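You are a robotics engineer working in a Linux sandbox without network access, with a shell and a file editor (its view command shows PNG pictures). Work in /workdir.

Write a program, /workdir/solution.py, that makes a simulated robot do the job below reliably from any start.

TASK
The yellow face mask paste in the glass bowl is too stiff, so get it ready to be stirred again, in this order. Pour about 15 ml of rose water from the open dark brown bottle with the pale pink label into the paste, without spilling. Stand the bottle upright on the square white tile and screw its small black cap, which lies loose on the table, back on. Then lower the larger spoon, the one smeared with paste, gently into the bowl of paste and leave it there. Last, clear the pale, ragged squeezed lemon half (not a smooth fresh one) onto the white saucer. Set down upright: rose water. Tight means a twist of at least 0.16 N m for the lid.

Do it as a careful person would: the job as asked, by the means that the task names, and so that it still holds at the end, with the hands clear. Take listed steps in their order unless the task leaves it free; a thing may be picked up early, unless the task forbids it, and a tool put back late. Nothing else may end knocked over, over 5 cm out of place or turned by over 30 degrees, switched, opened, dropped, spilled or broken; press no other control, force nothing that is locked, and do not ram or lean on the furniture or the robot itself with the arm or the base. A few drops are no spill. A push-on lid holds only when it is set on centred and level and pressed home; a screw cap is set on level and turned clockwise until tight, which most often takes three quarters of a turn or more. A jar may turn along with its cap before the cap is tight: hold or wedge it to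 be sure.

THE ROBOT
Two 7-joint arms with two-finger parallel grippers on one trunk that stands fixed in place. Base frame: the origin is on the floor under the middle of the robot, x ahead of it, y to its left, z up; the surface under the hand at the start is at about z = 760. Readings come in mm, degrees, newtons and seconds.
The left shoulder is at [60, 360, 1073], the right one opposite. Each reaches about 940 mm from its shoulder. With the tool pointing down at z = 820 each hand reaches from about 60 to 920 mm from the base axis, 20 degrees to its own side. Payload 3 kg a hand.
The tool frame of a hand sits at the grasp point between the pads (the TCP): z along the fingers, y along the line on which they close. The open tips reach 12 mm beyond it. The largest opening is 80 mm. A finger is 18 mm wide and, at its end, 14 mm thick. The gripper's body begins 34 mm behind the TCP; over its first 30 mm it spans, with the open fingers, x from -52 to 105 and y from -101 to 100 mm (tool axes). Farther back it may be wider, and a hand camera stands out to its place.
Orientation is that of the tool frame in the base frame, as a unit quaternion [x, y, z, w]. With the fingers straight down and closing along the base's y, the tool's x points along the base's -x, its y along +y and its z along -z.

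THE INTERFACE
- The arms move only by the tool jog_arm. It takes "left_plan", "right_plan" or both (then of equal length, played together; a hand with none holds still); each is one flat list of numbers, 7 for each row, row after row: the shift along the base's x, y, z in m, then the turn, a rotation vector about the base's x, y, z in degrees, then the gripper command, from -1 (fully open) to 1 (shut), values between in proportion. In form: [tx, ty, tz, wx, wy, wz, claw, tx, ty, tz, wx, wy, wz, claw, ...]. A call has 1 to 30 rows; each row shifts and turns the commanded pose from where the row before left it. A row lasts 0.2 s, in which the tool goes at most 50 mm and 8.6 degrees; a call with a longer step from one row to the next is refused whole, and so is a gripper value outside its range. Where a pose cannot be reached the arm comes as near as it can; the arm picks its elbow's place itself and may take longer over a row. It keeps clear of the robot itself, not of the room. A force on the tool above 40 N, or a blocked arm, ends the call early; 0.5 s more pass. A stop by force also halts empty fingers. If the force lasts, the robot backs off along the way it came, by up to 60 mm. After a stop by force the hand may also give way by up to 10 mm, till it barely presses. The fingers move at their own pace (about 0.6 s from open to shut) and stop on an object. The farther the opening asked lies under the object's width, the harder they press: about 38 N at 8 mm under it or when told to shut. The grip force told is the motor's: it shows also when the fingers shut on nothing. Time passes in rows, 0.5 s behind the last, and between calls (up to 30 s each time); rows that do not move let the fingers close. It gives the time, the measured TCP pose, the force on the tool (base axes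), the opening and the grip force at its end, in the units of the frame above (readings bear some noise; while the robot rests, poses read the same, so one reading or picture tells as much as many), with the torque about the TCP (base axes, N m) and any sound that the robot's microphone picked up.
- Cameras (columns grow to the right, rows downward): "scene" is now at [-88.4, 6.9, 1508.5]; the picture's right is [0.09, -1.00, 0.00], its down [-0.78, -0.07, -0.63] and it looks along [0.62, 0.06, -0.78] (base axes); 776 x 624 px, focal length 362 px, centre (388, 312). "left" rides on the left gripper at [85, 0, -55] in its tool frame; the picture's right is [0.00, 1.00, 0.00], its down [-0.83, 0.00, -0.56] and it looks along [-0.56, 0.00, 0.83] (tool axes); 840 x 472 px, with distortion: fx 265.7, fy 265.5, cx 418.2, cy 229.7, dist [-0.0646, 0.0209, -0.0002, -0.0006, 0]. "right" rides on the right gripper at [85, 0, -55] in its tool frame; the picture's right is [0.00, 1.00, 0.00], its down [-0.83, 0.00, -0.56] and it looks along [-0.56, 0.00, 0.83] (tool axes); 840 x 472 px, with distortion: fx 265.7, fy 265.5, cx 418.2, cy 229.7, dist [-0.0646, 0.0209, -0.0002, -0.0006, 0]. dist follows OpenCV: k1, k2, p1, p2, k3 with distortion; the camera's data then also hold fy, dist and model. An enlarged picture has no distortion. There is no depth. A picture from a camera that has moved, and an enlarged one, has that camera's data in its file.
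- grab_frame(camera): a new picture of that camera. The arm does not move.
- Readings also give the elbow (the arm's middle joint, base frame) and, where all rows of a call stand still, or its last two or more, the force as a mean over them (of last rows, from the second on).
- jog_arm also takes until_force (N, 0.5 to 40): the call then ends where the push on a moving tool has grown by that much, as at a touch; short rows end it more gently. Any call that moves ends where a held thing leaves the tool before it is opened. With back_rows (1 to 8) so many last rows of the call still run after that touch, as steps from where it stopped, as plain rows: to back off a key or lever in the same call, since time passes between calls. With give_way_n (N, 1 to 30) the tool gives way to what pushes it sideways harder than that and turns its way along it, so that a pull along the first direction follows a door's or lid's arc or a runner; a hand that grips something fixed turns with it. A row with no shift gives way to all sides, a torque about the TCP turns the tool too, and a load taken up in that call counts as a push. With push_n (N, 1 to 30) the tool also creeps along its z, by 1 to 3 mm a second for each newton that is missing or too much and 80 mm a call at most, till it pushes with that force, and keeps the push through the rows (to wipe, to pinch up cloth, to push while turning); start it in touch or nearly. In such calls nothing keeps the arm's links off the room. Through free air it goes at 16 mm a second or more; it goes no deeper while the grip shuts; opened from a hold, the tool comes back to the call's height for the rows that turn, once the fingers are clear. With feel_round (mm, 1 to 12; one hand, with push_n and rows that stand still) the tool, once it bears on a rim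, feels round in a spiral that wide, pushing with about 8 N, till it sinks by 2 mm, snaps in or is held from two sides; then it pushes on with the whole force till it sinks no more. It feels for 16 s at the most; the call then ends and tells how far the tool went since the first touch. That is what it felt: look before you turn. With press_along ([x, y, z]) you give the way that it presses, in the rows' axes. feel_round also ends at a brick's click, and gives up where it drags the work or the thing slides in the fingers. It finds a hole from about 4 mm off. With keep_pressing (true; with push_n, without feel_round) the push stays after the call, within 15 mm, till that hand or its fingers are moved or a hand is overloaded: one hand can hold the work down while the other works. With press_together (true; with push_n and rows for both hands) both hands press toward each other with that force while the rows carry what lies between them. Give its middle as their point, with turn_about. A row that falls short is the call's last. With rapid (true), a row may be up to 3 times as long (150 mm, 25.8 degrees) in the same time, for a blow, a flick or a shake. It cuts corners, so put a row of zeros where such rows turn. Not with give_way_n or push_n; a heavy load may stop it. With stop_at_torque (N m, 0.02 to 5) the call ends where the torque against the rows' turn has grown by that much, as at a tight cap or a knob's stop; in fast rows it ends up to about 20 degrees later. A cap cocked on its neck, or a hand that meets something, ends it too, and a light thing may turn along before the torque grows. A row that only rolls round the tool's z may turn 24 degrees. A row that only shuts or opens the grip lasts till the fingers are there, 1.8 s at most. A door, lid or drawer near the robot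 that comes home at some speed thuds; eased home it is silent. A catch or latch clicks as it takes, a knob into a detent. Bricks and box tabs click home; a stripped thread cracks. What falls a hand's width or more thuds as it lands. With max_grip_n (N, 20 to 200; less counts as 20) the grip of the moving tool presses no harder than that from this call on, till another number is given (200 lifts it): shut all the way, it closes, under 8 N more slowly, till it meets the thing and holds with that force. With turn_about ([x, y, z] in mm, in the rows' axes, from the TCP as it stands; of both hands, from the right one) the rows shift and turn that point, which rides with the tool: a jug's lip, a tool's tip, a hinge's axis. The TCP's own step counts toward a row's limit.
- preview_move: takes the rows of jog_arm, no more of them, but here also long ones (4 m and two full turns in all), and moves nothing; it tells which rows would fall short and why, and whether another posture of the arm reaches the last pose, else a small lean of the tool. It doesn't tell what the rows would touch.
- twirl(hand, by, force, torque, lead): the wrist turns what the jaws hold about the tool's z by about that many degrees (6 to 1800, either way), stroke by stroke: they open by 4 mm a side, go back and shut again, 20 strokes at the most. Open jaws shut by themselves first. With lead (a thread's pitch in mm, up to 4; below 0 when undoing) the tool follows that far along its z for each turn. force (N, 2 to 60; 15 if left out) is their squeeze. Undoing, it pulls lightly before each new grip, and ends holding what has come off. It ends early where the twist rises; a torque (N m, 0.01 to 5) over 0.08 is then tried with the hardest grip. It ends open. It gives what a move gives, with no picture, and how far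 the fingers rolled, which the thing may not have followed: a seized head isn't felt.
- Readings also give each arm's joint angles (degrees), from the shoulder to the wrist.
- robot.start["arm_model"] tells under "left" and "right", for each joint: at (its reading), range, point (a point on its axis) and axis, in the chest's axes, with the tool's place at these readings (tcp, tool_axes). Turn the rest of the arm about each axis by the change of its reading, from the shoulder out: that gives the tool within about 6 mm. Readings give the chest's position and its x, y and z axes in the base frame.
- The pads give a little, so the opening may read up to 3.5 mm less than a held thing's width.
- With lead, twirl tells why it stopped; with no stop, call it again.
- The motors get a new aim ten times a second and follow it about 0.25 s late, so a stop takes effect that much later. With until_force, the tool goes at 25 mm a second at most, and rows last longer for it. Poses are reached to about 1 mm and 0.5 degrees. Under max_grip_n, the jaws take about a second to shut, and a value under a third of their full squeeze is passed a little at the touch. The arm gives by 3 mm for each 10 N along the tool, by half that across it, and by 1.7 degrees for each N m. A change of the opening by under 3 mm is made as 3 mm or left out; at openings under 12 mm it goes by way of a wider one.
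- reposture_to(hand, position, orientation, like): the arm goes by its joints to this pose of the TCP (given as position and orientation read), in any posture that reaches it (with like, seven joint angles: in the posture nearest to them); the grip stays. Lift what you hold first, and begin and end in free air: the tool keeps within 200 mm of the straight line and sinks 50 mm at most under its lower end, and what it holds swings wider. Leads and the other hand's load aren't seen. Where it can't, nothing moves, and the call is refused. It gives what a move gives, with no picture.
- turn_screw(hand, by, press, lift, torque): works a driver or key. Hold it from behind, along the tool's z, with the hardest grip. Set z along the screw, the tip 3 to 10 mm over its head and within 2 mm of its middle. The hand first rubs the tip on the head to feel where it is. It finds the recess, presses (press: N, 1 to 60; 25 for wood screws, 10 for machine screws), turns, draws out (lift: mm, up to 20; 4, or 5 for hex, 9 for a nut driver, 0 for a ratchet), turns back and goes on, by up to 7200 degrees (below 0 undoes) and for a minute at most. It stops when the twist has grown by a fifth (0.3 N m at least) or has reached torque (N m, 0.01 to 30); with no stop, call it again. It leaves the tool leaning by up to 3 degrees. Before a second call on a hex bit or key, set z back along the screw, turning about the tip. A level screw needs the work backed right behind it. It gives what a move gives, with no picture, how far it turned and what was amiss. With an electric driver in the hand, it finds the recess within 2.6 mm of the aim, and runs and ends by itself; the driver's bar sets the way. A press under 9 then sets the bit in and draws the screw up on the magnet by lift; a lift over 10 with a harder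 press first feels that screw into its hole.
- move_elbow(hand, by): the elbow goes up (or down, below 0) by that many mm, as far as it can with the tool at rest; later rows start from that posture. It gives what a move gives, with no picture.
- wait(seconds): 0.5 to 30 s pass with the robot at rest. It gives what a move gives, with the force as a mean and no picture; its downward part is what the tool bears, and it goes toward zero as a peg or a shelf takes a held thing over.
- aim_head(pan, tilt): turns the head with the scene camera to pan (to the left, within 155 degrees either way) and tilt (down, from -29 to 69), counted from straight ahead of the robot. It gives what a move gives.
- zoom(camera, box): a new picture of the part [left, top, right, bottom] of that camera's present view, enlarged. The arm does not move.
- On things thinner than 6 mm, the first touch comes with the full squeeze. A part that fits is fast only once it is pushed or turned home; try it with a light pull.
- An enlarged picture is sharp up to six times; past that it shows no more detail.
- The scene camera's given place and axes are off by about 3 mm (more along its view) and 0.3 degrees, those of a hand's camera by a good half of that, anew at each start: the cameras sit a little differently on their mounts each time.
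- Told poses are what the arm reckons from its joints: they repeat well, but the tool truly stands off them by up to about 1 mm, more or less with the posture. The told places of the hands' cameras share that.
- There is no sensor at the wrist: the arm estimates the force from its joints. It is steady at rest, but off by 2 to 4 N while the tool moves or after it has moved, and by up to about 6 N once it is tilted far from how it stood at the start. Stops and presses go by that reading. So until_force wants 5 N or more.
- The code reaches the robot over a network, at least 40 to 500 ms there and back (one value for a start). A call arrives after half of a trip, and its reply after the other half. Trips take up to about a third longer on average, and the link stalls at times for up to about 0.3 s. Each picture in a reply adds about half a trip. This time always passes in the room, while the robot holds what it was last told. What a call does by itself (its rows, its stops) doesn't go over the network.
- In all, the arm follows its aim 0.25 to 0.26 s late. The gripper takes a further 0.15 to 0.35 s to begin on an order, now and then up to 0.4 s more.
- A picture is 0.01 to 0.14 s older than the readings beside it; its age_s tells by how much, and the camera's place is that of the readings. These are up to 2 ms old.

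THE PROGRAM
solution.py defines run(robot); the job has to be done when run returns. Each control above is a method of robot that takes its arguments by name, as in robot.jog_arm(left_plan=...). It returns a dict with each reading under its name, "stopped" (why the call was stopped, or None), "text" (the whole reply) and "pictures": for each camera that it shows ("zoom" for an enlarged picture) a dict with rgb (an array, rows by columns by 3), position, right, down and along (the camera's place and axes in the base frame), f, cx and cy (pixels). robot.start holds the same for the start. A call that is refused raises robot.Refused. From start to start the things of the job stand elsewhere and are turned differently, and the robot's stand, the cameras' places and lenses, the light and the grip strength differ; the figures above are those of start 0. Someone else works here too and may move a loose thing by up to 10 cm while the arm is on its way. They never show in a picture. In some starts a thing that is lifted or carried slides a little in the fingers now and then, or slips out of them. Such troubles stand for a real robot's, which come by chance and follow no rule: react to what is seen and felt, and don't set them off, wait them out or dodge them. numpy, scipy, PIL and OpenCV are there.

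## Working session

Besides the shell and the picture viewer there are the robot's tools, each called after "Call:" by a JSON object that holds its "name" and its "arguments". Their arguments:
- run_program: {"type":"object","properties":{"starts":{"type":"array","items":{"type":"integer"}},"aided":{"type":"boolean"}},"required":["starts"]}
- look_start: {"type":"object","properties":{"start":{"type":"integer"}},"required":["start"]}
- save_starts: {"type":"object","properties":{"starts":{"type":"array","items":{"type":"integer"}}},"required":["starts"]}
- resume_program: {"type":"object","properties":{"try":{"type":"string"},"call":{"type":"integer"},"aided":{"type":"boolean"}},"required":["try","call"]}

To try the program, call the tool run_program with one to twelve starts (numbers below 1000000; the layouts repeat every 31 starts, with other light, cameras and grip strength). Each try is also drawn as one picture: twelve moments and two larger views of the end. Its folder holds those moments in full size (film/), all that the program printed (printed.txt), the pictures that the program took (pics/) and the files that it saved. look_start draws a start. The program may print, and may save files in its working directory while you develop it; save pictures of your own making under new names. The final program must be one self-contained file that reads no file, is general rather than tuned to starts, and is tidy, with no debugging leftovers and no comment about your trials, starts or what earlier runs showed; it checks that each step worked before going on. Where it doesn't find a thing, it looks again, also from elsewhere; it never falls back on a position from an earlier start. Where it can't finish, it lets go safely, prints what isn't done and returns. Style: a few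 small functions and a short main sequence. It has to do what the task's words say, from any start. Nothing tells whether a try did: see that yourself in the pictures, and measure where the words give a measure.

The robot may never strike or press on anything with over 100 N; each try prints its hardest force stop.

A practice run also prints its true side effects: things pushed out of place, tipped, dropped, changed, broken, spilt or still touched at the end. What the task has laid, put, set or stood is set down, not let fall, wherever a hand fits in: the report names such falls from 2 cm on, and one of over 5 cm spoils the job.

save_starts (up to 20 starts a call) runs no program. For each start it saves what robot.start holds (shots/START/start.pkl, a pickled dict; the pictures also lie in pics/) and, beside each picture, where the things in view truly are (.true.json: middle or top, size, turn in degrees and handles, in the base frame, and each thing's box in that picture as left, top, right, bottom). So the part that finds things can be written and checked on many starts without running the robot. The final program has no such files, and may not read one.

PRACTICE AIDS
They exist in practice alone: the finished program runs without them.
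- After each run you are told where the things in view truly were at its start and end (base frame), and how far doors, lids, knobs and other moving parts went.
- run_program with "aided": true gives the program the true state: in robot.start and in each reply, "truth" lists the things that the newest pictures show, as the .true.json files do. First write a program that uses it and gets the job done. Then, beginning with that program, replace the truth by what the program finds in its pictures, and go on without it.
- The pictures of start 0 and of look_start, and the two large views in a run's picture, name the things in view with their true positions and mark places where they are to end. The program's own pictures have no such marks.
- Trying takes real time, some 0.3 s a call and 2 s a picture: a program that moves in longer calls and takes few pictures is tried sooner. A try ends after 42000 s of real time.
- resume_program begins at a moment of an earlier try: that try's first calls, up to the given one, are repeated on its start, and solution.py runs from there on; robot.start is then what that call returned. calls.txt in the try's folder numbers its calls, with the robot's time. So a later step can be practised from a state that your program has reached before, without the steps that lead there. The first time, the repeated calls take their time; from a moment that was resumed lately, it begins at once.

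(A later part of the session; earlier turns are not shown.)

```bash
cd /workdir && cat src/b_vision.py
```

```text
# ---------------------------------------------------------------- seeing

def project(picture, points):
    """Pixel columns and rows of points; far outside the picture for what lies behind the camera."""
    ray = np.asarray(points) - picture['position']
    depth = np.maximum(ray @ picture['along'], 1e-3)
    x, y = np.clip(ray @ picture['right'] / depth, -3, 3), np.clip(ray @ picture['down'] / depth, -3, 3)
    if picture.get('dist') is not None:
        k1, k2, p1, p2, k3 = picture['dist']
        r = x * x + y * y
        gain = 1 + k1 * r + k2 * r ** 2 + k3 * r ** 3
        x, y = x * gain + 2 * p1 * x * y + p2 * (r + 2 * x * x), y * gain + p1 * (r + 2 * y * y) + 2 * p2 * x * y
    return np.stack([picture['cx'] + picture['f'] * x, picture['cy'] + picture.get('fy', picture['f']) * y], -1)


def colours(picture, points, grain):
    """The colours seen at a table of points, smoothed to their spacing; zero outside the picture."""
    pixel = np.linalg.norm(points.mean((0, 1)) - picture['position']) / picture['f']
    image = cv2.GaussianBlur(picture['rgb'].astype(np.float32), (0, 0), max(0.5, 0.4 * grain / pixel))
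    return cv2.remap(image, project(picture, points).astype(np.float32), None, cv2.INTER_LINEAR)


class Map:
    """A picture laid onto level planes round a spot, so that things show in their true shape."""

    def __init__(self, picture, centre, reach, grain):
        steps = np.arange(-int(reach / grain), int(reach / grain) + 1) * grain
        self.picture, self.grain, self.floor = picture, grain, centre[2]
        self.spots = centre[0] + 1j * centre[1] + steps[:, None] + 1j * steps

    def layer(self, height, picture=None):
        level = np.full(self.spots.shape, self.floor + height)
        return colours(picture or self.picture, np.dstack([self.spots.real, self.spots.imag, level]), self.grain)

    def share(self, mask, outer, inner=0):
        """How much of a disc or ring round each spot the mask covers."""
        steps = np.arange(-int(outer / self.grain), int(outer / self.grain) + 1) * self.grain
        radius = np.hypot(steps[:, None], steps)
        ring = ((radius >= inner) & (radius <= outer)).astype(np.float32)
        return cv2.filter2D(mask.astype(np.float32), -1, ring / ring.sum()).clip(0, 1)

    def slopes(self, height):
        """How steeply the shade changes, as a multiple of the picture's grain, and which way."""
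        shade = self.layer(height).mean(2)
        inside = ndimage.binary_erosion(shade > 0, iterations=4)
        along_x, along_y = np.gradient(ndimage.gaussian_filter(np.log(shade + 8), 0.8))
        steepness = np.hypot(along_x, along_y) * inside
        return steepness / (2 * np.median(steepness[inside]) + 1e-4 if inside.any() else 1), np.arctan2(along_y, along_x)

    def edges(self, height):
        """Edge directions as doubled angles, near length 1 where an edge stands out of the grain."""
        steepness, angle = self.slopes(height)
        return ndimage.gaussian_filter(np.exp(2j * angle) * steepness ** 2 / (steepness ** 2 + 1), 0.7)

    def match(self, edges, outline):
        """For each spot, how well closed outlines laid there run along the edges."""
        normals = (np.roll(outline, 1, -1) - np.roll(outline, -1, -1)) * 1j
        cells, half = outline / self.grain, int(np.abs(outline).max() / self.grain) + 1
        kernel = np.zeros((2 * half + 1,) * 2, complex)
        np.add.at(kernel, (np.rint(cells.real).astype(int) + half, np.rint(cells.imag).astype(int) + half), normals * np.exp(1j * np.angle(normals)))
        kernel /= np.abs(normals).sum() + 1e-9
        return sum(cv2.filter2D(part(edges).astype(np.float32), -1, part(kernel), borderType=cv2.BORDER_CONSTANT)
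                   for part in (np.real, np.imag))


def yellow(view, height, least_blue=0.32, most_blue=1.0):
    """Where a layer is yellow. Pale things often burn out in an enlarged picture, so the whole one counts too."""
    red, green, blue = np.moveaxis([view.layer(height), view.layer(height, view.picture['whole'])], -1, 0)
    hue = (red > 90) & (green > 0.78 * red) & (green < 1.12 * red) & (blue < np.maximum(0.77 * green, 2 * green - 275))
    return np.any(hue & (blue >= least_blue * red) & (blue < most_blue * red), 0)


def white(rgb):
    return (rgb.min(-1) > 115) & (rgb.min(-1) > 0.8 * rgb.max(-1))


def stone(rgb):
    """The usual colour of the dark table top."""
    shade = rgb.mean(-1)
    dark = (shade > 0) & (shade < 110)
    return np.median(rgb[dark], 0) + 1 if dark.any() else np.full(3, 50.0)


def darker(rgb, ratio):
    return (rgb.mean(-1) > 0) & (rgb.mean(-1) < ratio * stone(rgb).mean())


def reddish(rgb):
    red, green, _ = np.moveaxis(ndimage.gaussian_filter(rgb, (0.7, 0.7, 0)) / stone(rgb), -1, 0)
    return ramp((red - green) / np.maximum(green, 0.7), 0.03, 0.085)


def ramp(value, low, high):
    return np.clip((value - low) / (high - low), 0, 1)


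def no_cue(*_):
    return 1.0


def bottle_cue(view):
    """Brown glass over a labelled body, with the near halves of foot, shoulder and collar in their places."""
    def glass(z, radius):
        layer = view.layer(z)
        return view.share(np.maximum(reddish(layer) * darker(layer, 1.5), darker(layer, 0.5)), radius)

    body = [view.share(np.maximum(reddish(layer), ~darker(layer, 1.8)), 21) for layer in map(view.layer, (2, 35))]
    near = np.exp(1j * (np.angle(complex(*view.picture['position'][:2]) - view.spots.mean()) + 1.6 * CIRCLE.real))
    arcs = [view.match(view.edges(z), radius * near) for z, radius in ((0, 21.5), (64, 21.5), (82, 13.55))]
    return ramp(np.prod(body, 0) * (glass(66, 20) * glass(80, 14) * glass(103, 13)) ** 0.5, 0, 0.4) * ramp(np.mean(arcs, 0), 0.25, 0.62)


def rim_cue(view, scale):
    """Brown glass on the ring of the bottle's mouth, and less of it just outside."""
    red, green, _ = np.moveaxis(cv2.GaussianBlur(view.layer(0), (0, 0), 2), -1, 0)
    glass = ramp((red - green) / (red + green + 10), 0.02, 0.08)
    return ramp(view.share(glass, 13.3 * scale, 11.7 * scale) - view.share(glass, 17 * scale, 14.5 * scale), -0.3, 0.5)


def dim_cue(view):
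    return ramp(view.share(darker(view.layer(13), 2), 14), 0.4, 0.7)


def cap_cue(view):
    """A small dark patch full of edges, in calm surroundings."""
    dark, busy = darker(view.layer(13), 1.5), view.slopes(13)[0] > 2
    return ramp(view.share(dark, 24), 0.68, 1) * ramp(view.share(busy, 22) - view.share(busy, 48, 34), 0, 0.7)


def bowl_cue(view):
    return ramp(view.share(yellow(view, 15), 30), 0.05, 0.25)


def glass_cue(view):
    return (1 - bowl_cue(view)) * (1 - tile_cue(view))


def tile_cue(view):
    return ramp(view.share(white(view.layer(7)), 46), 0.2, 0.6)


def saucer_cue(view):
    return ramp(view.share(white(view.layer(15)), 68), 0.2, 0.6)


def spoon_cue(view):
    paste = yellow(view, 7)
    return ramp(view.share(paste, 16), 0.1, 0.3) * ramp(view.share(paste, 40, 30), 0.3, 0.1)


def lemon_cue(view):
    """A pale lump of the right size, without the deep yellow of fresh peel."""
    pale, fresh = yellow(view, 16), yellow(view, 16, 0, 0.3)
    lump = view.share(pale, 27) * ramp(view.share(pale, 20), 0.6, 0.9) * ramp(view.share(pale, 44, 36), 0.4, 0.1)
    return lump * ramp(view.share(fresh, 36), 0.12, 0.05)


def polygon(*corners):
    return np.concatenate([np.linspace(a, b, int(2 * abs(b - a)) + 1, endpoint=False) for a, b in zip(corners, corners[1:] + corners[:1])])


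CIRCLE = np.exp(2j * np.pi * np.arange(360) / 360)
SPOON_HEAD = 27 * CIRCLE.real + 17j * CIRCLE.imag * (1 - 0.12 * CIRCLE.real)


class Kind(namedtuple('Kind', 'radius height level outline symmetry cue grain least')):
    """A thing's size; its outline at some level and the turn that repeats it; its colour cue; search grain and least score."""

    @property
    def extent(self):
        return self.radius + 15 if self.outline is None else max(self.radius, np.abs(self.outline).max())

    def outlines(self, yaw):
        return [] if self.outline is None else [self.outline * np.exp(1j * np.radians(yaw))]


THINGS = {
    'bottle': Kind(22, 103, 103, 12.5 * CIRCLE, 0, bottle_cue, 1, 0.28),
    'cap': Kind(19, 33, 13, None, 0, cap_cue, 1.5, 0.4),
    'bowl': Kind(57, 48, 47, 55.5 * CIRCLE, 0, bowl_cue, 2, 0.42),
    'empty bowl': Kind(57, 48, 47, 55.5 * CIRCLE, 0, glass_cue, 2, 0.4),
    'tile': Kind(62, 7, 6, polygon(50 + 50j, -50 + 50j, -50 - 50j, 50 - 50j), 90, tile_cue, 3, 0.6),
    'saucer': Kind(75, 20, 18, 74 * CIRCLE, 0, saucer_cue, 3, 0.6),
    'spoon': Kind(18, 14, 9, polygon(*SPOON_HEAD[190::10], *SPOON_HEAD[:171:10], -60 + 3j, -148 + 6.5j, -148 - 6.5j, -60 - 3j), 360, spoon_cue, 3, 0.45),
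    'lemon': Kind(30, 32, 16, None, 0, lemon_cue, 2, 0.68),
}
HANDLE = Kind(7, 4, 2, polygon(3j, -87 + 6.5j, -87 - 6.5j, -3j), 360, no_cue, 1, 0.35)
Sight = namedtuple('Sight', 'place yaw score tilt', defaults=[0])


def search(picture, kind, centre, reach, grain, yaws, taken=(), outlines=None):
    """The best place and turn for a kind of thing within reach of centre, outside the taken posts. A function may give its outlines for each yaw."""
    view = Map(picture, centre, reach + kind.extent + 25, grain)
    cue = kind.cue(view) * (np.abs(view.spots - complex(*centre[:2])) <= reach)
    for x, y, radius, _ in taken:
        cue *= np.abs(view.spots - complex(x, y)) > radius
    edges, best = view.edges(kind.level), Sight(centre, 0, -1)
    for yaw in yaws:
        score = cue * np.min([view.match(edges, outline) for outline in (outlines or kind.outlines)(yaw)], 0, initial=1)
        if score.max() > best.score:
            peak = view.spots.flat[score.argmax()]
            weight = np.maximum(score - 0.85 * score.max() + 1e-9, 0) * (np.abs(view.spots - peak) < 4 * grain)
            spot = (view.spots * weight).sum() / weight.sum()
            best = Sight(np.array([spot.real, spot.imag, centre[2]]), yaw, float(score.max()))
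    return best


def detect(picture, name, centre, reach, taken=()):
    """Searches coarsely, then finely round the best find."""
    kind = THINGS[name]
    rough = search(picture, kind, centre, reach, kind.grain, np.arange(0, kind.symmetry + 1, 4), taken)
    yaws = rough.yaw + np.arange(-3, 4) if kind.symmetry else [0]
    return search(picture, kind, rough.place, 4 * kind.grain, kind.grain / 2, yaws, taken)


def cap_face(picture, place, yaw):
    """The rim of the cap's end that faces the camera, and that end's normal. The cap lies along yaw, or stands if that is None."""
    middle, axis = (place + 10 * UP, UP) if yaw is None else (place + 16.5 * UP, heading(yaw))
    eye = picture['position'] - middle
    axis = np.copysign(1, axis @ eye) * axis
    across = unit(np.cross(eye, axis))
    return middle + 10 * axis + 16.2 * (np.outer(CIRCLE.real, across) + np.outer(CIRCLE.imag, np.cross(axis, across)))[::10], axis


def detect_cap(picture, place):
    """Tells also whether the cap stands as it should (tilt 0), lies with its black hollow toward yaw (90) or is upside down (180)."""
    def outlines(yaw):
        rim, axis = cap_face(picture, place, yaw)
        rays, eye = np.array([rim, rim - 20 * axis]) - picture['position'], picture['position'] - place - kind.level * UP
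        near, far = np.float32(eye - rays * eye[2] / rays[..., 2:])[..., :2].clip(-80, 80)
        return [polygon(*points @ (1, 1j)) for points in (near, cv2.convexHull(np.vstack([near, far]))[:, 0])]

    kind = THINGS['cap']._replace(cue=dim_cue)
    for reach, grain in ((25, 0.7), (4, 0.4)):
        place, yaw, score, _ = search(picture, kind, place, reach, grain, [None, *range(0, 180, 5)], outlines=outlines)
    rim, axis = cap_face(picture, place, yaw)
    shade = np.percentile(colours(picture, np.linspace(rim.mean(0), rim, 17)[10:14], 1).mean(2), 20)
    hollow = axis if shade < 0.25 * stone(Map(picture, place, 50, 2).layer(0)).mean() else -axis
    return Sight(place, bearing(hollow), score, round(90 + 90 * hollow[2]))


def fit(picture, centre, outlines, reach, grain, span, cue=no_cue):
    """The place in space of level outlines near centre, and their score; their apparent size tells their height."""
    view = Map(picture, centre, reach + span * np.abs(outlines).max() + 10 * grain, grain)
    edges, near, finds = view.edges(0), np.abs(view.spots - complex(*centre[:2])) < reach, []
    for scale in np.geomspace(1 / span, span, 41):
        score = near * cue(view, scale) * view.match(edges, scale * np.array(outlines))
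        weight = np.maximum(score - 0.9 * score.max(), 0) + 1e-12
        finds.append((score.max(), scale, (view.spots * weight).sum() / weight.sum()))
    score, scale, spot = np.array(finds).T
    weight = np.maximum(score.real - 0.85 * score.real.max(), 1e-12) * (np.abs(np.arange(41) - score.real.argmax()) <= 3)
    spot, scale = np.average(spot, weights=weight), np.average(scale.real, weights=weight)
    seen = np.array([spot.real, spot.imag, centre[2]])
    return picture['position'] + (seen - picture['position']) / scale, score.real.max()


def reframed(picture, origin, axes):
    """The picture with its camera's data told in another frame."""
    return dict(picture, position=(picture['position'] - origin) @ axes, **{key: picture[key] @ axes for key in ('right', 'down', 'along')})


def mounting_error(picture):
    """How far a hand's camera sits from its told place, in the tool's frame, as the open fingers in its picture show."""
    side = polygon(38.6 - 14.8j, 47.6 - 5.8j, 48.3 - 5.8j, 48.3 + 9.4j, 53.2 + 9.4j, 53.2 - 5.8j, 54.8 - 5.8j, 65.5 - 21.5j)
    true = np.array([0, -1.1, 10.9])
    seen, score = fit(reframed(picture, 0, np.eye(3)[:, [1, 2, 0]]), true, [side, -side.conj()], 8, 0.4, 1.1)
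    return np.roll(true - seen, 1) * (score > 0.3)


def liquid_depth(picture):
    """How far under the mouth the grey water meets the dark far wall, in a picture told in the mouth's frame; not a number if that is not seen."""
    depths = np.arange(30, 100, 0.1)
    rays = np.array([heading(bearing(-picture['position']) + a) for a in range(-40, 41)])
    wall = ndimage.gaussian_filter(colours(picture, 19.25 * rays[:, None] - depths[:, None] * UP, 0.1).mean(2), 2)
    water = np.median(wall[:, -40:])
    edges = [depths[dry][-1] for dry in wall < 0.65 * water if dry.any()]
    return np.median(edges) if len(edges) > 30 and water > 30 else np.nan


def obstacles(pictures, known):
    """Posts for the other things on the table: columns that look unlike stone in every picture."""
    views = [Map(picture, MIDDLE, 900, 10) for picture in pictures]
    spots = views[0].spots
    inner = np.abs(spots - complex(*MIDDLE[:2])) < 250

    def plain(view, z):
        tint = view.layer(z) / stone(view.layer(0)[inner])
        return (tint.min(2) > 0) & (tint.max(2) < 1.5)

    labels, _ = ndimage.label(ndimage.binary_opening(plain(views[0], 0), np.ones((7, 7))))
    top = np.uint8(labels == np.bincount(labels[inner & (labels > 0)], minlength=1).argmax())
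    solid = ndimage.binary_erosion(cv2.fillConvexPoly(top, cv2.boxPoints(cv2.minAreaRect(cv2.findNonZero(top))).astype(np.int32), 1), iterations=3)
    for x, y, radius, _ in known:
        solid &= np.abs(spots - complex(x, y)) > radius + 25
    heights = np.zeros(spots.shape)
    for z in range(30, 110, 10):
        solid &= ~ndimage.binary_erosion(np.any([plain(view, z) for view in views], 0))
        heights[solid] = z + 5
    heights = ndimage.maximum_filter(ndimage.grey_opening(heights, 3), 2)[::2, ::2]
    return [(spot.real, spot.imag, 10, TABLE + z) for spot, z in zip(spots[::2, ::2].flat, heights.flat) if z]
```

```bash
cd /workdir && cat src/c_rig.py
```

```text
# ---------------------------------------------------------------- robot and table

Option = namedtuple('Option', 'arm route cost', defaults=[0])


def footprint(name, sight):
    """Posts (x, y, radius, top) that cover a thing."""
    stations, kind = np.arange(0, 150, 20) if name == 'spoon' else [0], THINGS[name]
    return [(*(sight.place - back * heading(sight.yaw))[:2], kind.radius, sight.place[2] + kind.height) for back in stations]


class Rig:
    """The robot with its latest readings, and what it has seen on the table."""

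    def __init__(self, robot):
        self.robot, self.state, self.frames = robot, dict(robot.start), {}
        self.arms = self.left, self.right = Arm(self, 'left'), Arm(self, 'right')
        self.loose, self.seen, self.fixed, self.doubted = list(THINGS), {}, [], []
        self.floors, self.goal_depth = dict.fromkeys(THINGS, TABLE), None

    def call(self, control, **arguments):
        reply = getattr(self.robot, control)(**arguments)
        self.state.update(reply)
        if 'camera' not in arguments:
            self.frames = {}
        return reply

    def photo(self, camera, box=None):
        """A new picture, or the enlarged part of one, with a hand camera's place put right."""
        reply = self.call('zoom', camera=camera, box=box) if box else self.call('grab_frame', camera=camera)
        picture = reply['pictures']['zoom' if box else camera]
        if camera == 'scene':
            return picture
        arm = getattr(self, camera)
        return dict(picture, position=picture['position'] + arm.pose[1] @ arm.camera_error)

    def frame(self, camera):
        """A camera's whole picture, taken since the last move."""
        if camera not in self.frames:
            self.frames[camera] = self.photo(camera)
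        return self.frames[camera]

    def zoom(self, camera, centre, radius, height=0):
        """An enlarged picture of an upright cylinder, as far as the camera sees it."""
        whole = self.frame(camera)
        ring = centre + radius * np.array([heading(yaw) for yaw in range(0, 360, 15)])
        pixels = project(whole, np.vstack([ring, ring + height * UP])).clip(0, whole['rgb'].shape[1::-1])
        box = [int(v) for v in (*pixels.min(0), *pixels.max(0))]
        return dict(self.photo(camera, box) if np.ptp(pixels, axis=0).min() > 12 else whole, whole=whole)

    def inspect(self, name, camera, place):
        """A close look for a thing at a place."""
        kind, place = THINGS[name], at(place, self.floors[name])
        picture = self.zoom(camera, place, kind.extent + 30, kind.height)
        return detect_cap(picture, place) if name == 'cap' else detect(picture, name, place, 25)

    def lookalikes(self, name, eye):
        """Posts over what could be taken for a thing: the paste in the bowl, or the bottle's neck as it appears against the table."""
        if name == 'cap' and 'bottle' in self.seen:
            foot = self.seen['bottle'].place
            return [(*(foot + (foot - eye) * z / max(eye[2] - foot[2] - z, 1))[:2], 26, 0) for z in range(0, 101, 10)]
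        return self.posts_of('bowl') if name in ('lemon', 'spoon', 'empty bowl') else []

    def scan(self, name, camera, centre, reach, picture=None):
        """Looks over an area, then closely at its likeliest spots: the thing's sight, or None."""
        kind, best = THINGS[name], None
        picture = picture or self.zoom(camera, centre, reach + kind.extent, kind.height)
        taken = self.lookalikes(name, picture['position'])
        for _ in range(4):
            guess = detect(picture, name, at(centre, self.floors[name]), reach, taken)
            sight = self.inspect(name, camera, guess.place) if guess.score > 0.1 else guess
            if sight.score > (best.score if best else kind.least):
                best = sight
            if sight.score > kind.least + 0.18:
                break
            taken.append((*guess.place[:2], max(kind.radius, 30), 0))
        return best

    def locate(self, name, camera):
        """Sees a thing again: where it was, even if half hidden, or as far off as someone may have put it."""
        place, yaw, _, tilt = self.seen.pop(name)
        sight = self.inspect(name, camera, place)
        if sight.score < THINGS[name].least * (0.55 if apart(sight.place, place) < 4 else 1):
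            sight = self.scan(name, camera, place, 130)
        if not sight:
            raise Trouble(f'the {name} is no longer to be seen where it was')
        if tilt == sight.tilt == 90:  # from above, the two ends of a lying cap look alike
            sight = sight._replace(yaw=yaw + wrapped(2 * (sight.yaw - yaw)) / 2)
        self.seen[name] = sight
        return sight

    def confirm(self, name, camera):
        """Makes sure at the last moment that a thing's outline is still in its place, unless the hand has proved to hide it there."""
        kind, (place, yaw, *_) = THINGS[name]._replace(cue=no_cue), self.seen[name]
        sight = search(self.zoom(camera, place, kind.extent + 25, kind.height), kind, place, 25, 1, [yaw])
        if (sight.score < 0.33 or apart(sight.place, place) > 10) and all(apart(place, old) > 5 for old in self.doubted):
            self.doubted.append(place)
            raise Trouble(f'the {name} seems to have been moved')

    def posts_of(self, name):
        return footprint(name, self.seen[name]) if name in self.seen else []

    def posts(self, *but):
        return self.fixed + [post for name in self.seen if name not in but for post in self.posts_of(name)]

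    def settle(self, *names):
        """From now on these things are only obstacles."""
        for name in names:
            self.fixed += self.posts_of(name)
            self.seen.pop(name, None)
            self.loose.remove(name)

    def choose(self, options, posts, opening):
        """The option with the most room, less its cost, that the robot's own preview confirms."""
        rated = []
        for arm in {option.arm for option in options}:
            own = [option for option in options if option.arm is arm]
            rated += zip(arm.foresee([option.route for option in own], posts, opening)[0], own)
        rated.sort(key=lambda pair: pair[1].cost - pair[0] if pair[0] > 0.2 else 2 - pair[0])
        for rating, option in rated[:15]:
            if rating > -0.3 and option.arm.reaches(option.route):
                return option
        raise Blocked('there is no free way for the hand')


def survey(rig, *needed):
    """Finds the loose things from the head; the hands' cameras then search the table for needed ones that it misses."""
    for arm in rig.arms:
        arm.go_home()
    rig.call('aim_head', pan=0, tilt=48)
    picture = rig.zoom('scene', MIDDLE, 480)
    for name in rig.loose:
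        sight = rig.scan(name, 'scene', MIDDLE, 560, picture)
        if sight and not (name in rig.seen and apart(sight.place, rig.seen[name].place) < 35):
            rig.seen[name] = sight
    if not rig.fixed:
        rig.fixed = obstacles([rig.frame(camera) for camera in ('scene', 'left', 'right')], rig.posts())
    for name in needed:
        if name not in rig.seen:
            rig.seen[name] = hunt(rig, name)


def hunt(rig, name):
    """Searches the table part by part, each from above with the nearer hand's camera."""
    for x, y in ((-180, -100), (-180, 100), (120, -100), (120, 100), (0, -300), (0, 300)):
        arm, place = rig.left if y > 0 else rig.right, MIDDLE + (x, y, 0)
        yaws = bearing(arm.home[0] - place) + np.arange(-45, 46, 15)
        lookouts = [Option(arm, [(at(place + 200 * heading(yaw), TABLE + 300), aim(yaw, 90))]) for yaw in yaws]
        arm.go(rig.choose(lookouts, rig.posts(), OPEN).route[0], speed=45, swing=8)
        sight = rig.scan(name, arm.side, place, 220)
        arm.go_home()
        if sight:
            return sight
    raise Trouble(f'the {name} is nowhere to be seen')


def approach(rig, name, plan, looks):
    """Follows a plan's route for its first poses, looking at the thing from each and planning anew if it has been moved.

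    Tells the arm and the rest of the route, fitted to the last look.
    """
    for _ in range(4):
        arm, route, _ = plan(rig.seen[name])
        for i in range(looks):
            arm.move(route[i], speed=20) if i else arm.go(route[0])
            before, now = rig.seen[name], rig.locate(name, arm.side)
            turn = wrapped(now.yaw - before.yaw) if name == 'spoon' or now.tilt == 90 else 0
            if apart(before.place, now.place) > (15 if i else 30) or abs(turn) > 12 or now.tilt != before.tilt:
                arm.move(*route[:i][::-1], raised(route[0]), speed=20)
                break
            route = [turned(shifted(pose, now.place - before.place), spin(UP, turn), now.place) for pose in route]
        else:
            return arm, route[looks:]
    raise Trouble(f'the {name} does not stay put')
```

```bash
cd /workdir && sed -n 1,260p src/d_steps.py
```

```text
Grip = namedtuple('Grip', 'looks opening force narrowest widest')
GRIPS = {'bottle': Grip(2, 80, 35, 38, 47), 'cap': Grip(2, 60, 25, 28, 36), 'spoon': Grip(1, 40, 25, 5, 14), 'lemon': Grip(2, 80, 20, 25, 66)}


def lift(rig, arm, name, height):
    """Grips and raises a thing, and remembers where it can be put back."""
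    arm.shut(GRIPS[name])
    arm.load = Load(name, rig.seen.pop(name), arm.pose, arm.width)
    arm.move(shifted(arm.pose, height * UP), speed=10)


def reach(rig, name, options):
    """Brings open jaws round a thing by the best of the options for its sight. Their routes have the hold as their third pose."""
    def plan(sight):
        option = rig.choose(list(options(sight)), rig.posts(name), grip.opening)
        option.arm.opening = grip.opening
        return option._replace(route=option.route[:3])

    grip = GRIPS[name]
    arm, rest = approach(rig, name, plan, grip.looks)
    arm.move(*rest, speed=10)
    return arm


def pick(rig, name, options):
    arm = reach(rig, name, options)
    if name == 'spoon':  # moved along itself, it would still lie between the jaws
        rig.confirm(name, arm.side)
    lift(rig, arm, name, 60)
    return arm


def put_back(arm):
    origin = arm.load.origin
    if np.linalg.norm(arm.pose[0] - origin[0]) > 70:
        arm.go(shifted(origin, 60 * UP))
    arm.touch_down(origin)


def release(arm, gap):
    """Opens the jaws by gap and backs out along the fingers."""
    arm.open(arm.width + gap)
    arm.move(backed(arm.pose, 75), speed=15)


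def let_go(arm):
    """Puts back what the hand still carries, and draws the hand clear."""
    arm.rest()
    if arm.load and arm.width > arm.load.width / 2:
        put_back(arm)
    if arm.pose[0][2] < SAFE - 30:
        release(arm, 24)
    arm.open(OPEN)


# ---------------------------------------------------------------- rose water

YAWS = np.arange(50, 410, 10)
DOSE = 15000 / (np.pi * 19.25 ** 2)
MOUTH = np.array([-2.5, 0, 53]) @ aim(0, 22)


def find_ring(rig, guess, radii, cue=no_cue):
    """Where a level ring just under the right hand's camera is."""
    centre, score = fit(rig.zoom('right', guess, radii[-1] + 14), guess, np.outer(radii, CIRCLE), 10, 0.15, 1.25, cue)
    if score < 0.35:
        raise Trouble('the top of the bottle is not where it should be')
    return centre


def find_mouth(rig):
    position, rotation = rig.right.pose
    return find_ring(rig, position + rotation @ MOUTH, (11.5, 13.55), rim_cue)


def gripping(rig, yaw):
    """The right hand's poses on its way to the standing bottle."""
    hold = at(rig.seen['bottle'].place, rig.floors['bottle'] + 103) - aim(yaw, 22) @ MOUTH, aim(yaw, 22)
    return [shifted(backed(hold, 80), 110 * UP), backed(hold, 80), hold]


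def note_bottle(rig):
    """Sees where the bottle stands between the open jaws, on the table or on the tile."""
    mouth = find_mouth(rig)
    rig.floors['bottle'] = TABLE + (THINGS['tile'].height if mouth[2] > TABLE + 107 else 0)
    rig.seen['bottle'] = Sight(at(mouth, rig.floors['bottle']), 0, 1)


def centre_on_bottle(rig):
    note_bottle(rig)
    rig.right.move(gripping(rig, bearing(rig.right.pose[1][:, 2]))[-1], speed=4)


def reach_bottle(rig, sequels):
    """Brings the right hand to the bottle; sequels tell for each allowed yaw what is to follow, and at what cost."""
    def options(_):
        for yaw, (arm, sequel, cost) in sequels.items():
            route = gripping(rig, yaw)
            yield Option(arm, [*route, raised(route[-1]), *sequel], cost)

    reach(rig, 'bottle', options)
    centre_on_bottle(rig)


def held_mouth(rig):
    """Where the mouth of the upright bottle is in the tool's frame."""
    position, rotation = rig.right.pose
    mouth = (find_mouth(rig) - position) @ rotation
    if np.linalg.norm(mouth - MOUTH) > 4:
        raise Trouble('the bottle does not sit right in the fingers')
    return mouth


def lift_bottle(rig):
    """Grips the bottle and raises it bit by bit, making sure that it comes along."""
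    lift(rig, rig.right, 'bottle', 14)
    for _ in range(2):
        held_mouth(rig)
        rig.right.move(shifted(rig.right.pose, 14 * UP), speed=10)
    return held_mouth(rig)


def peeking(place, yaw):
    """The pose from which the hand's camera sees a place past the bottle, which leans too little to run."""
    return at(place - 60 * heading(yaw), TABLE + 150), aim(yaw, 67)


def pouring(bowl, yaw, roll, mouth, angle):
    """The hand's pose with the bottle tilted by angle, its lip over the paste and its side clear of the rim."""
    cos, sin, toward = *heading(angle)[:2], yaw - roll
    lip = bowl - 18 * heading(toward) + (60 + abs(roll) / 4 + (39 * cos + 8) / sin) * UP
    rotation = tip(toward, angle) @ aim(yaw, 22)
    return lip - tip(toward, angle) @ heading(toward) * 11.5 - rotation @ mouth, rotation


def pourings(rig, mouth, angle, now):
    """Ways to pour for each yaw and roll of the hand: a look, the tilt and the way back to upright."""
    bowl, options = rig.seen['bowl'].place, []
    for yaw, roll in product(YAWS, range(-60, 61, 20)):
        leaning, low, brim, tilted = (pouring(bowl, yaw, roll, mouth, a) for a in (45, 58, angle - 8, angle))
        look, high = peeking(bowl, yaw), shifted(leaning, 35 * UP)
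        route = [look, high, low, brim, tilted, low, high, (look[0], aim(yaw, 22))]
        options.append(Option(rig.right, route, abs(roll) / 150 + abs(yaw - now) / 400))
    return options


def reach_to_pour(rig):
    """Brings the hand to the bottle from a side from which the wrist can go on to pour."""
    survey(rig, 'bottle', 'bowl', 'tile')
    routes = [option.route for option in pourings(rig, MOUTH, 86, 0)]
    ratings, sequels = rig.right.foresee(routes, rig.posts('bottle'), 42)[0], {}
    for yaw in YAWS:
        options = pourings(rig, MOUTH, 86, yaw)
        sequels[yaw] = options[np.argmax(ratings - [option.cost for option in options])]
    reach_bottle(rig, sequels)


def water_depth(rig):
    """How deep the settled water stands under the mouth of the upright bottle, standing or held."""
    rig.call('wait', seconds=4)
    arm, mouth = rig.right, find_mouth(rig)
    axes = arm.pose[1] @ arm.load.origin[1].T if arm.load else np.eye(3)
    depth = liquid_depth(reframed(rig.zoom('right', mouth, 14), mouth, axes))
    if np.isnan(depth):
        raise Trouble('the level of the rose water is not to be seen')
    return depth


def draining(depth):
    """The tilt at which the bottle runs down to that depth."""
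    return 56.9 + depth / 2.6


def tilt_bottle(rig, mouth, angle):
    """Tilts the bottle over the bowl until the flow has ended, and brings it upright again."""
    def plan(_):
        return rig.choose(pourings(rig, mouth, angle, rig.right.winding(rig.right.pose)), rig.posts(), 42)

    arm, (high, low, brim, tilted, *back) = approach(rig, 'bowl', plan, 1)
    arm.move(high, low, speed=12, swing=3)
    try:
        rig.confirm('bowl', 'right')
        arm.move(brim, speed=12, swing=3)
        arm.move(tilted, swing=0.8)
        rig.call('wait', seconds=5)
    finally:
        arm.move(*back, speed=12, swing=4)


def pour(rig):
    """Pours in portions; after each, the level in the bottle tells how far to tilt it for the next."""
    reach_to_pour(rig)
    depth = water_depth(rig)
    rig.goal_depth = rig.goal_depth or depth + DOSE
    mouth = lift_bottle(rig)
    offset, bias = depth - water_depth(rig), 0
    for count in range(1, 8):
        lacking = rig.goal_depth - depth
        if lacking < 1:
            return
        angle = draining(depth + (0.7 if lacking > 8 else 1) * lacking) + bias
        tilt_bottle(rig, mouth, angle)
        before, depth, mouth = mouth, water_depth(rig) + offset, held_mouth(rig)
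        surprise = angle - bias - draining(depth)
        if abs(surprise) > 1 and np.linalg.norm(mouth - before) > 1:
            raise Trouble('the bottle has turned in the fingers, so that its level reads wrongly')
        bias = min(bias + 0.6 * surprise, count / 2)
    raise Trouble('too little rose water has run out')


def stand_bottle(rig):
    def plan(sight):
        poses = [(sight.place + 110 * UP - aim(yaw, 22) @ mouth, aim(yaw, 22)) for yaw in YAWS]
        return rig.choose([Option(rig.right, [peeking(sight.place, yaw), shifted(pose, 60 * UP), pose, backed(pose, 75)],
                                  abs(yaw - rig.right.winding(rig.right.pose)) / 400) for yaw, pose in zip(YAWS, poses)], rig.posts('tile'), OPEN)

    if not rig.right.load:
        reach_to_pour(rig)
        lift_bottle(rig)
    mouth = held_mouth(rig)
    arm, (above, standing, _) = approach(rig, 'tile', plan, 1)
    arm.move(above, speed=15, swing=5)
    arm.touch_down(standing)
    arm.open(OPEN)
    note_bottle(rig)
    release(arm, 0)
    arm.move(shifted(arm.pose, 70 * UP))
    if apart(rig.locate('tile', 'right').place, rig.seen['bottle'].place) > 22:
        raise Trouble('the bottle does not stand on the middle of the tile')
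    rig.settle('tile')


# ---------------------------------------------------------------- cap

SKEWS = np.arange(-50, 51, 10)
CAP_TOP = (16.2,)


def upright_cap(rig):
    if rig.seen['cap'].tilt:
        raise Blocked('the cap does not lie with its opening down')
    return rig.seen['cap']


def cap_taking(sight, yaw, pitch=40):
    hold = sight.place + 17 * UP, aim(yaw, pitch)
    return [shifted(backed(hold, 110), 70 * UP), backed(hold, 60), hold]


def capping(mouth, yaw):
    """The left hand's poses: beside the mouth, over it, at both ends of a stroke, and away."""
    over, end = (mouth + 27 * UP, aim(yaw, 40)), (mouth, aim(yaw - 20, 40))
    return [shifted(over, -80 * heading(yaw)), over, (mouth, aim(yaw + 20, 40)), end, backed(end, 75)]


def hold_bottle(rig):
    """Grips the standing bottle from a side that leaves the left hand a way to the cap, and with it to the neck; tells where the mouth is."""
    mouth, posts = at(rig.seen['bottle'].place, rig.floors['bottle'] + 103), rig.posts('bottle')
```

```bash
cd /workdir && sed -n 260,520p src/d_steps.py
```

```text
    mouth, posts = at(rig.seen['bottle'].place, rig.floors['bottle'] + 103), rig.posts('bottle')
    ratings, postures = rig.right.foresee([gripping(rig, yaw) for yaw in YAWS], posts, OPEN)
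    to_neck = [rig.left.foresee([capping(mouth, yaw + 180 + skew) for yaw in YAWS], posts, 44, postures)[0] - abs(skew) / 200 for skew in SKEWS]
    to_cap = [rig.left.foresee([cap_taking(upright_cap(rig), yaw)] * len(YAWS), rig.posts('cap'), 60, postures)[0] for yaw in YAWS[::2]]
    ratings = np.min([ratings, np.max(to_neck, 0), np.max(to_cap, 0)], 0)
    reach_bottle(rig, {yaw: Option(rig.right, [], 1 - rating + abs(yaw - 110) / 600) for yaw, rating in zip(YAWS, ratings) if rating > -0.3})
    rig.right.shut(GRIPS['bottle'])
    position, rotation = rig.right.pose
    return position + rotation @ held_mouth(rig)


def take_cap(rig, cappings):
    """Picks the cap up with the left hand, turned if possible as it will be at the neck, so that the way there is short and level."""
    def options(_):
        for yaw, (arm, route, cost) in product(YAWS, cappings):
            taking = cap_taking(upright_cap(rig), yaw)
            turn = abs(arm.winding(taking[-1]) - arm.winding(route[0]))
            yield Option(arm, taking + arm.way(route[0], taking[-1]) + [shifted(pose, 30 * UP) for pose in route[2:4]], cost + turn / 400)

    pick(rig, 'cap', options)


def press_cap(rig, mouth, top):
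    """Presses the centred cap down, feeling round if it catches; tells whether it has gone over the neck."""
    for feeling in ({}, {'feel_round': 3}):
        rig.left.rest(12, push_n=7, press_along=[0, 0, -1], **feeling)
        rig.left.rest(3, push_n=1, press_along=[0, 0, -1])
        if find_ring(rig, rig.left.pose[0] + top, CAP_TOP)[2] - mouth[2] < 13:
            return True
    return False


def set_cap_on(rig, mouth, over):
    """Centres the cap over the neck as the holding hand's camera shows it, and sets it on so that it stays when let go."""
    arm = rig.left
    for _ in range(4):
        arm.move(over, shifted(over, -7 * UP), speed=7)
        top = find_ring(rig, mouth + 23 * UP, CAP_TOP) - arm.pose[0]
        arm.move((mouth + 22 * UP - top, over[1]), speed=3)
        if press_cap(rig, mouth, top):
            load = arm.load
            arm.open(44)
            seat = find_ring(rig, mouth + 9 * UP, CAP_TOP)
            if apart(seat, mouth) < 3:
                return
            arm.move((seat - 3 * UP, over[1]), speed=3)
            arm.shut(GRIPS['cap'])
            arm.load = load
        arm.move((at(arm.pose[0], over[0][2]), over[1]), speed=5)
    raise Trouble('the cap does not go onto the neck')


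def stroke(rig, start, angle):
    """Grips the cap, turns it clockwise and lets go; tells the twist that both hands bore at the end."""
    def twist():
        return (rig.left.read('torque')[2] - rig.right.read('torque')[2]) / 2

    arm = rig.left
    arm.move(start)
    arm.shut(GRIPS['cap'])
    arm.play(arm.rows([turned(shifted(start, -angle / 90 * UP), spin(UP, -angle), start[0])], 5, 4.5))
    loaded = twist()
    arm.open(44)
    return loaded - twist()


def cap_bottle(rig):
    survey(rig, 'bottle', 'cap')
    mouth = hold_bottle(rig)
    arm, facing = rig.left, bearing(-rig.right.pose[1][:, 2])
    cappings = [Option(arm, capping(mouth, facing + skew), abs(skew) / 120) for skew in SKEWS]
    ratings, _ = arm.foresee([option.route for option in cappings], rig.posts('bottle'), 44)
    take_cap(rig, [option._replace(cost=option.cost - rating) for option, rating in zip(cappings, ratings)])
    beside, over, start, *_ = rig.choose(cappings, rig.posts('bottle'), 44).route
    arm.go(beside)
    set_cap_on(rig, mouth, over)
    firm = 0
    for count in range(16):
        twist = stroke(rig, shifted(start, (1 - 0.5 * min(count, 6)) * UP), 15 if firm else 40)
        firm = firm + 1 if twist > 0.25 else 0
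        if firm == 2:
            break
    release(arm, 10)
    top = find_ring(rig, mouth + 4 * UP, CAP_TOP)
    release(rig.right, 40)
    if firm < 2 or top[2] - mouth[2] > 5.5:
        raise Trouble('the cap has not come tight')
    rig.settle('bottle', 'cap')


# ---------------------------------------------------------------- spoon and lemon

SPOON_GRIP = np.array([-35.0, 0.0, 8.0])


def spoon_rest(bowl, yaw):
    """The pose of the spoon's middle when it rests in the bowl, its head toward yaw and its handle on the rim."""
    return bowl + 46 * UP - 49 * heading(yaw), tip(yaw, 26) @ spin(UP, yaw)


def spoon_layings(rig, arm, grasp, step):
    """Ways to see the bowl beside the held spoon and lower it in, at a cost where its handle would be in the way of the lemon."""
    bowl, later = rig.seen['bowl'].place, rig.posts_of('lemon') + rig.posts_of('saucer')
    for yaw in range(-180, 180, step):
        middle, axes = spoon_rest(bowl, yaw)
        pose = middle + axes @ SPOON_GRIP, axes @ grasp
        side = np.sign((bowl - arm.points[0]) @ pose[1][:, 1])
        look = raised((bowl - pose[1] @ (0, 80 * side, 210), pose[1]))
        crowding = sum(max(0, 1.5 - apart(bowl - 120 * heading(yaw), post) / 90) for post in later)
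        yield Option(arm, [look, shifted(pose, 100 * UP), pose, backed(pose, 75), look], crowding)


def check_spoon(rig, arm, grasp):
    """Makes sure that the handle rises out of the bowl, and notes it as an obstacle."""
    middle, axes = spoon_rest(rig.locate('bowl', arm.side).place, bearing(arm.pose[1] @ grasp[0]))
    picture = reframed(rig.zoom(arm.side, middle, 100, 40), middle, axes)
    if search(picture, HANDLE, np.zeros(3), 25, HANDLE.grain, range(-30, 31, 2)).score < HANDLE.least:
        raise Trouble('the spoon does not lie in the bowl')
    rig.fixed += [(x, y, 18, z + 12) for x, y, z in middle - np.outer((15, 45, 75), axes[:, 0])]


def spoon_takings(sight):
    axes = spin(UP, sight.yaw)
    for pitch, flip in product((45, 52, 60, 80, 100, 115), (0, 180)):
        hold = sight.place + axes @ (SPOON_GRIP + (-61, 0, 7)), axes @ aim(0, pitch) @ spin(UP, flip)
        yield [backed(shifted(hold, 30 * axes[:, 0]), 125), shifted(hold, 40 * UP), hold], abs(pitch - 75) / 150


def lay_spoon(rig):
    def options(sight):
        for arm, (taking, cost) in product(rig.arms, spoon_takings(sight)):
            for _, route, crowding in spoon_layings(rig, arm, spin(UP, -sight.yaw) @ taking[-1][1], 20):
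                yield Option(arm, taking + arm.way(route[0], taking[-1]) + route[1:-1], cost + crowding)

    survey(rig, 'spoon', 'bowl')
    rig.left.go(shifted(rig.left.home, (-80, 220, 30)))
    arm = pick(rig, 'spoon', options)
    grasp = spin(UP, -arm.load.sight.yaw) @ arm.load.origin[1]
    _, (above, resting, _, look) = approach(rig, 'bowl', lambda _: rig.choose(list(spoon_layings(rig, arm, grasp, 10)), rig.posts(), 26), 1)
    arm.move(above, shifted(resting, 25 * UP), speed=15)
    arm.move(resting, speed=4)
    release(arm, 17)
    arm.move(look)
    check_spoon(rig, arm, grasp)
    rig.settle('spoon')


STANCES = [aim(yaw, pitch) for yaw in range(-180, 180, 15) for pitch in (48, 55, 65, 80)]


def lemon_takings(sight, upward=-UP):
    """The upward direction in the tool's frame tells the preferred pitch."""
    for rotation in STANCES:
        hold = sight.place + 17 * UP, rotation
        yield [backed(hold, 140), backed(hold, 60), hold], np.linalg.norm(rotation[2] - upward)


def lemon_laying(rig, arms, upward):
    options = []
    for arm, rotation in product(arms, STANCES):
        pose = at(rig.seen['saucer'].place - 20 * rotation[:, 2], TABLE + 22), rotation
        options.append(Option(arm, [backed(pose, 110), shifted(pose, 40 * UP), pose, backed(pose, 75)], np.linalg.norm(rotation[2] - upward)))
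    return rig.choose(options, rig.posts('lemon', 'saucer'), 66)


def clear_lemon(rig):
    def options(sight):
        arm, (laying, *_), _ = lemon_laying(rig, rig.arms, aim(0, 80)[2])
        return [Option(arm, taking + arm.way(laying, taking[-1]), cost) for taking, cost in lemon_takings(sight, laying[1][2])]

    survey(rig, 'lemon', 'saucer')
    arm = pick(rig, 'lemon', options)
    _, (above, resting, _) = approach(rig, 'saucer', lambda _: lemon_laying(rig, [arm], arm.load.origin[1][2]), 1)
    arm.move(above, speed=15)
    arm.touch_down(resting)
    release(arm, 16)
    lemon = rig.inspect('lemon', arm.side, resting[0])
    if lemon.score < 0.4 or apart(lemon.place, rig.locate('saucer', arm.side).place) > 40:
        raise Trouble('the lemon does not lie on the saucer')


# ---------------------------------------------------------------- things that lie awkwardly

def righting(sight, rotation):
    """By how much the hand that holds a fallen cap has to pitch, as far as it can, to tip the opening downward."""
    pitch = np.degrees(np.arctan2(-rotation[2, 2], rotation[2, 0]))
    forward = rotation[:, 0] @ heading(sight.yaw) > 0 if sight.tilt == 90 else pitch < 80
    return (116 if forward else 42) - pitch if sight.tilt else 0


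def cap_takings(sight):
    for yaw, pitch in product((sight.yaw, sight.yaw + 180) if sight.tilt == 90 else YAWS[::2], (42, 55, 80, 103, 116)):
        yield cap_taking(sight, yaw, pitch), pitch / 1000 - abs(righting(sight, aim(yaw, pitch))) / 30


def relay(rig, name):
    """Lays a thing on a free spot that both hands reach, pointing ahead; a fallen cap is tipped over on the way."""
    survey(rig, name)
    takings = {'cap': cap_takings, 'spoon': spoon_takings, 'lemon': lemon_takings}[name]
    arm = pick(rig, name, lambda sight: [Option(arm, *taking) for arm, taking in product(rig.arms, takings(sight))])
    _, sight, (position, rotation), _ = arm.load
    hold, posts, options = (position, spin(rotation[:, 1], -righting(sight, rotation)) @ rotation), rig.posts(), []
    for x, y, turn in product(range(500, 701, 50), range(-150, 151, 50), range(0, 360, 30)):
        laid = sight._replace(place=np.array([x, y, TABLE]), yaw=sight.yaw + turn)
        gap = min(apart(own, post) - own[2] - post[2] for own, post in product(footprint(name, laid), posts))
        if gap > 15:
            pose = turned(shifted(hold, laid.place - sight.place), spin(UP, turn), laid.place)
            ahead = laid.yaw if name == 'spoon' else bearing(pose[1][:, 2])
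            cost = abs(wrapped(ahead)) / 180 + apart(pose[0], (550, 0)) / 500 - min(gap, 80) / 80
            options.append(Option(arm, [shifted(pose, 40 * UP), pose, backed(pose, 75)], cost))
    above, pose, _ = rig.choose(options, posts, GRIPS[name].opening).route
    arm.go(above)
    arm.touch_down(shifted(pose, 2 * UP))
    release(arm, 20)


# ---------------------------------------------------------------- the job

Step = namedtuple('Step', 'name action movable')
STEPS = [
    Step('pour the rose water', pour, None),
    Step('stand the bottle on the tile', stand_bottle, None),
    Step('screw the cap on', cap_bottle, 'cap'),
    Step('lay the spoon in the bowl', lay_spoon, 'spoon'),
    Step('clear the lemon onto the saucer', clear_lemon, 'lemon'),
]


def clear_hands(rig):
    for action, arm in product((let_go, let_go, Arm.go_home), rig.arms):
        try:
            action(arm)
        except (Trouble, rig.robot.Refused) as trouble:
            print(f'While clearing the hands: {trouble}')


def attempt(rig, step):
    """Tries a step up to eight times. After a failure the hands are cleared, and a thing that could not be got at is laid anew."""
    awkward = None
    for _ in range(8):
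        try:
            if awkward:
                relay(rig, awkward)
            step.action(rig)
            return True
        except (Trouble, rig.robot.Refused) as trouble:
            print(f'Trying to {step.name}: {trouble}')
            awkward = step.movable if isinstance(trouble, Blocked) else None
            clear_hands(rig)
    return False


def run(robot):
    rig, remaining = Rig(robot), list(STEPS)
    while remaining and attempt(rig, remaining[0]):
        del remaining[0]
    clear_hands(rig)
    print('Not done: ' + '; '.join(step.name for step in remaining) if remaining else 'Done.')
```

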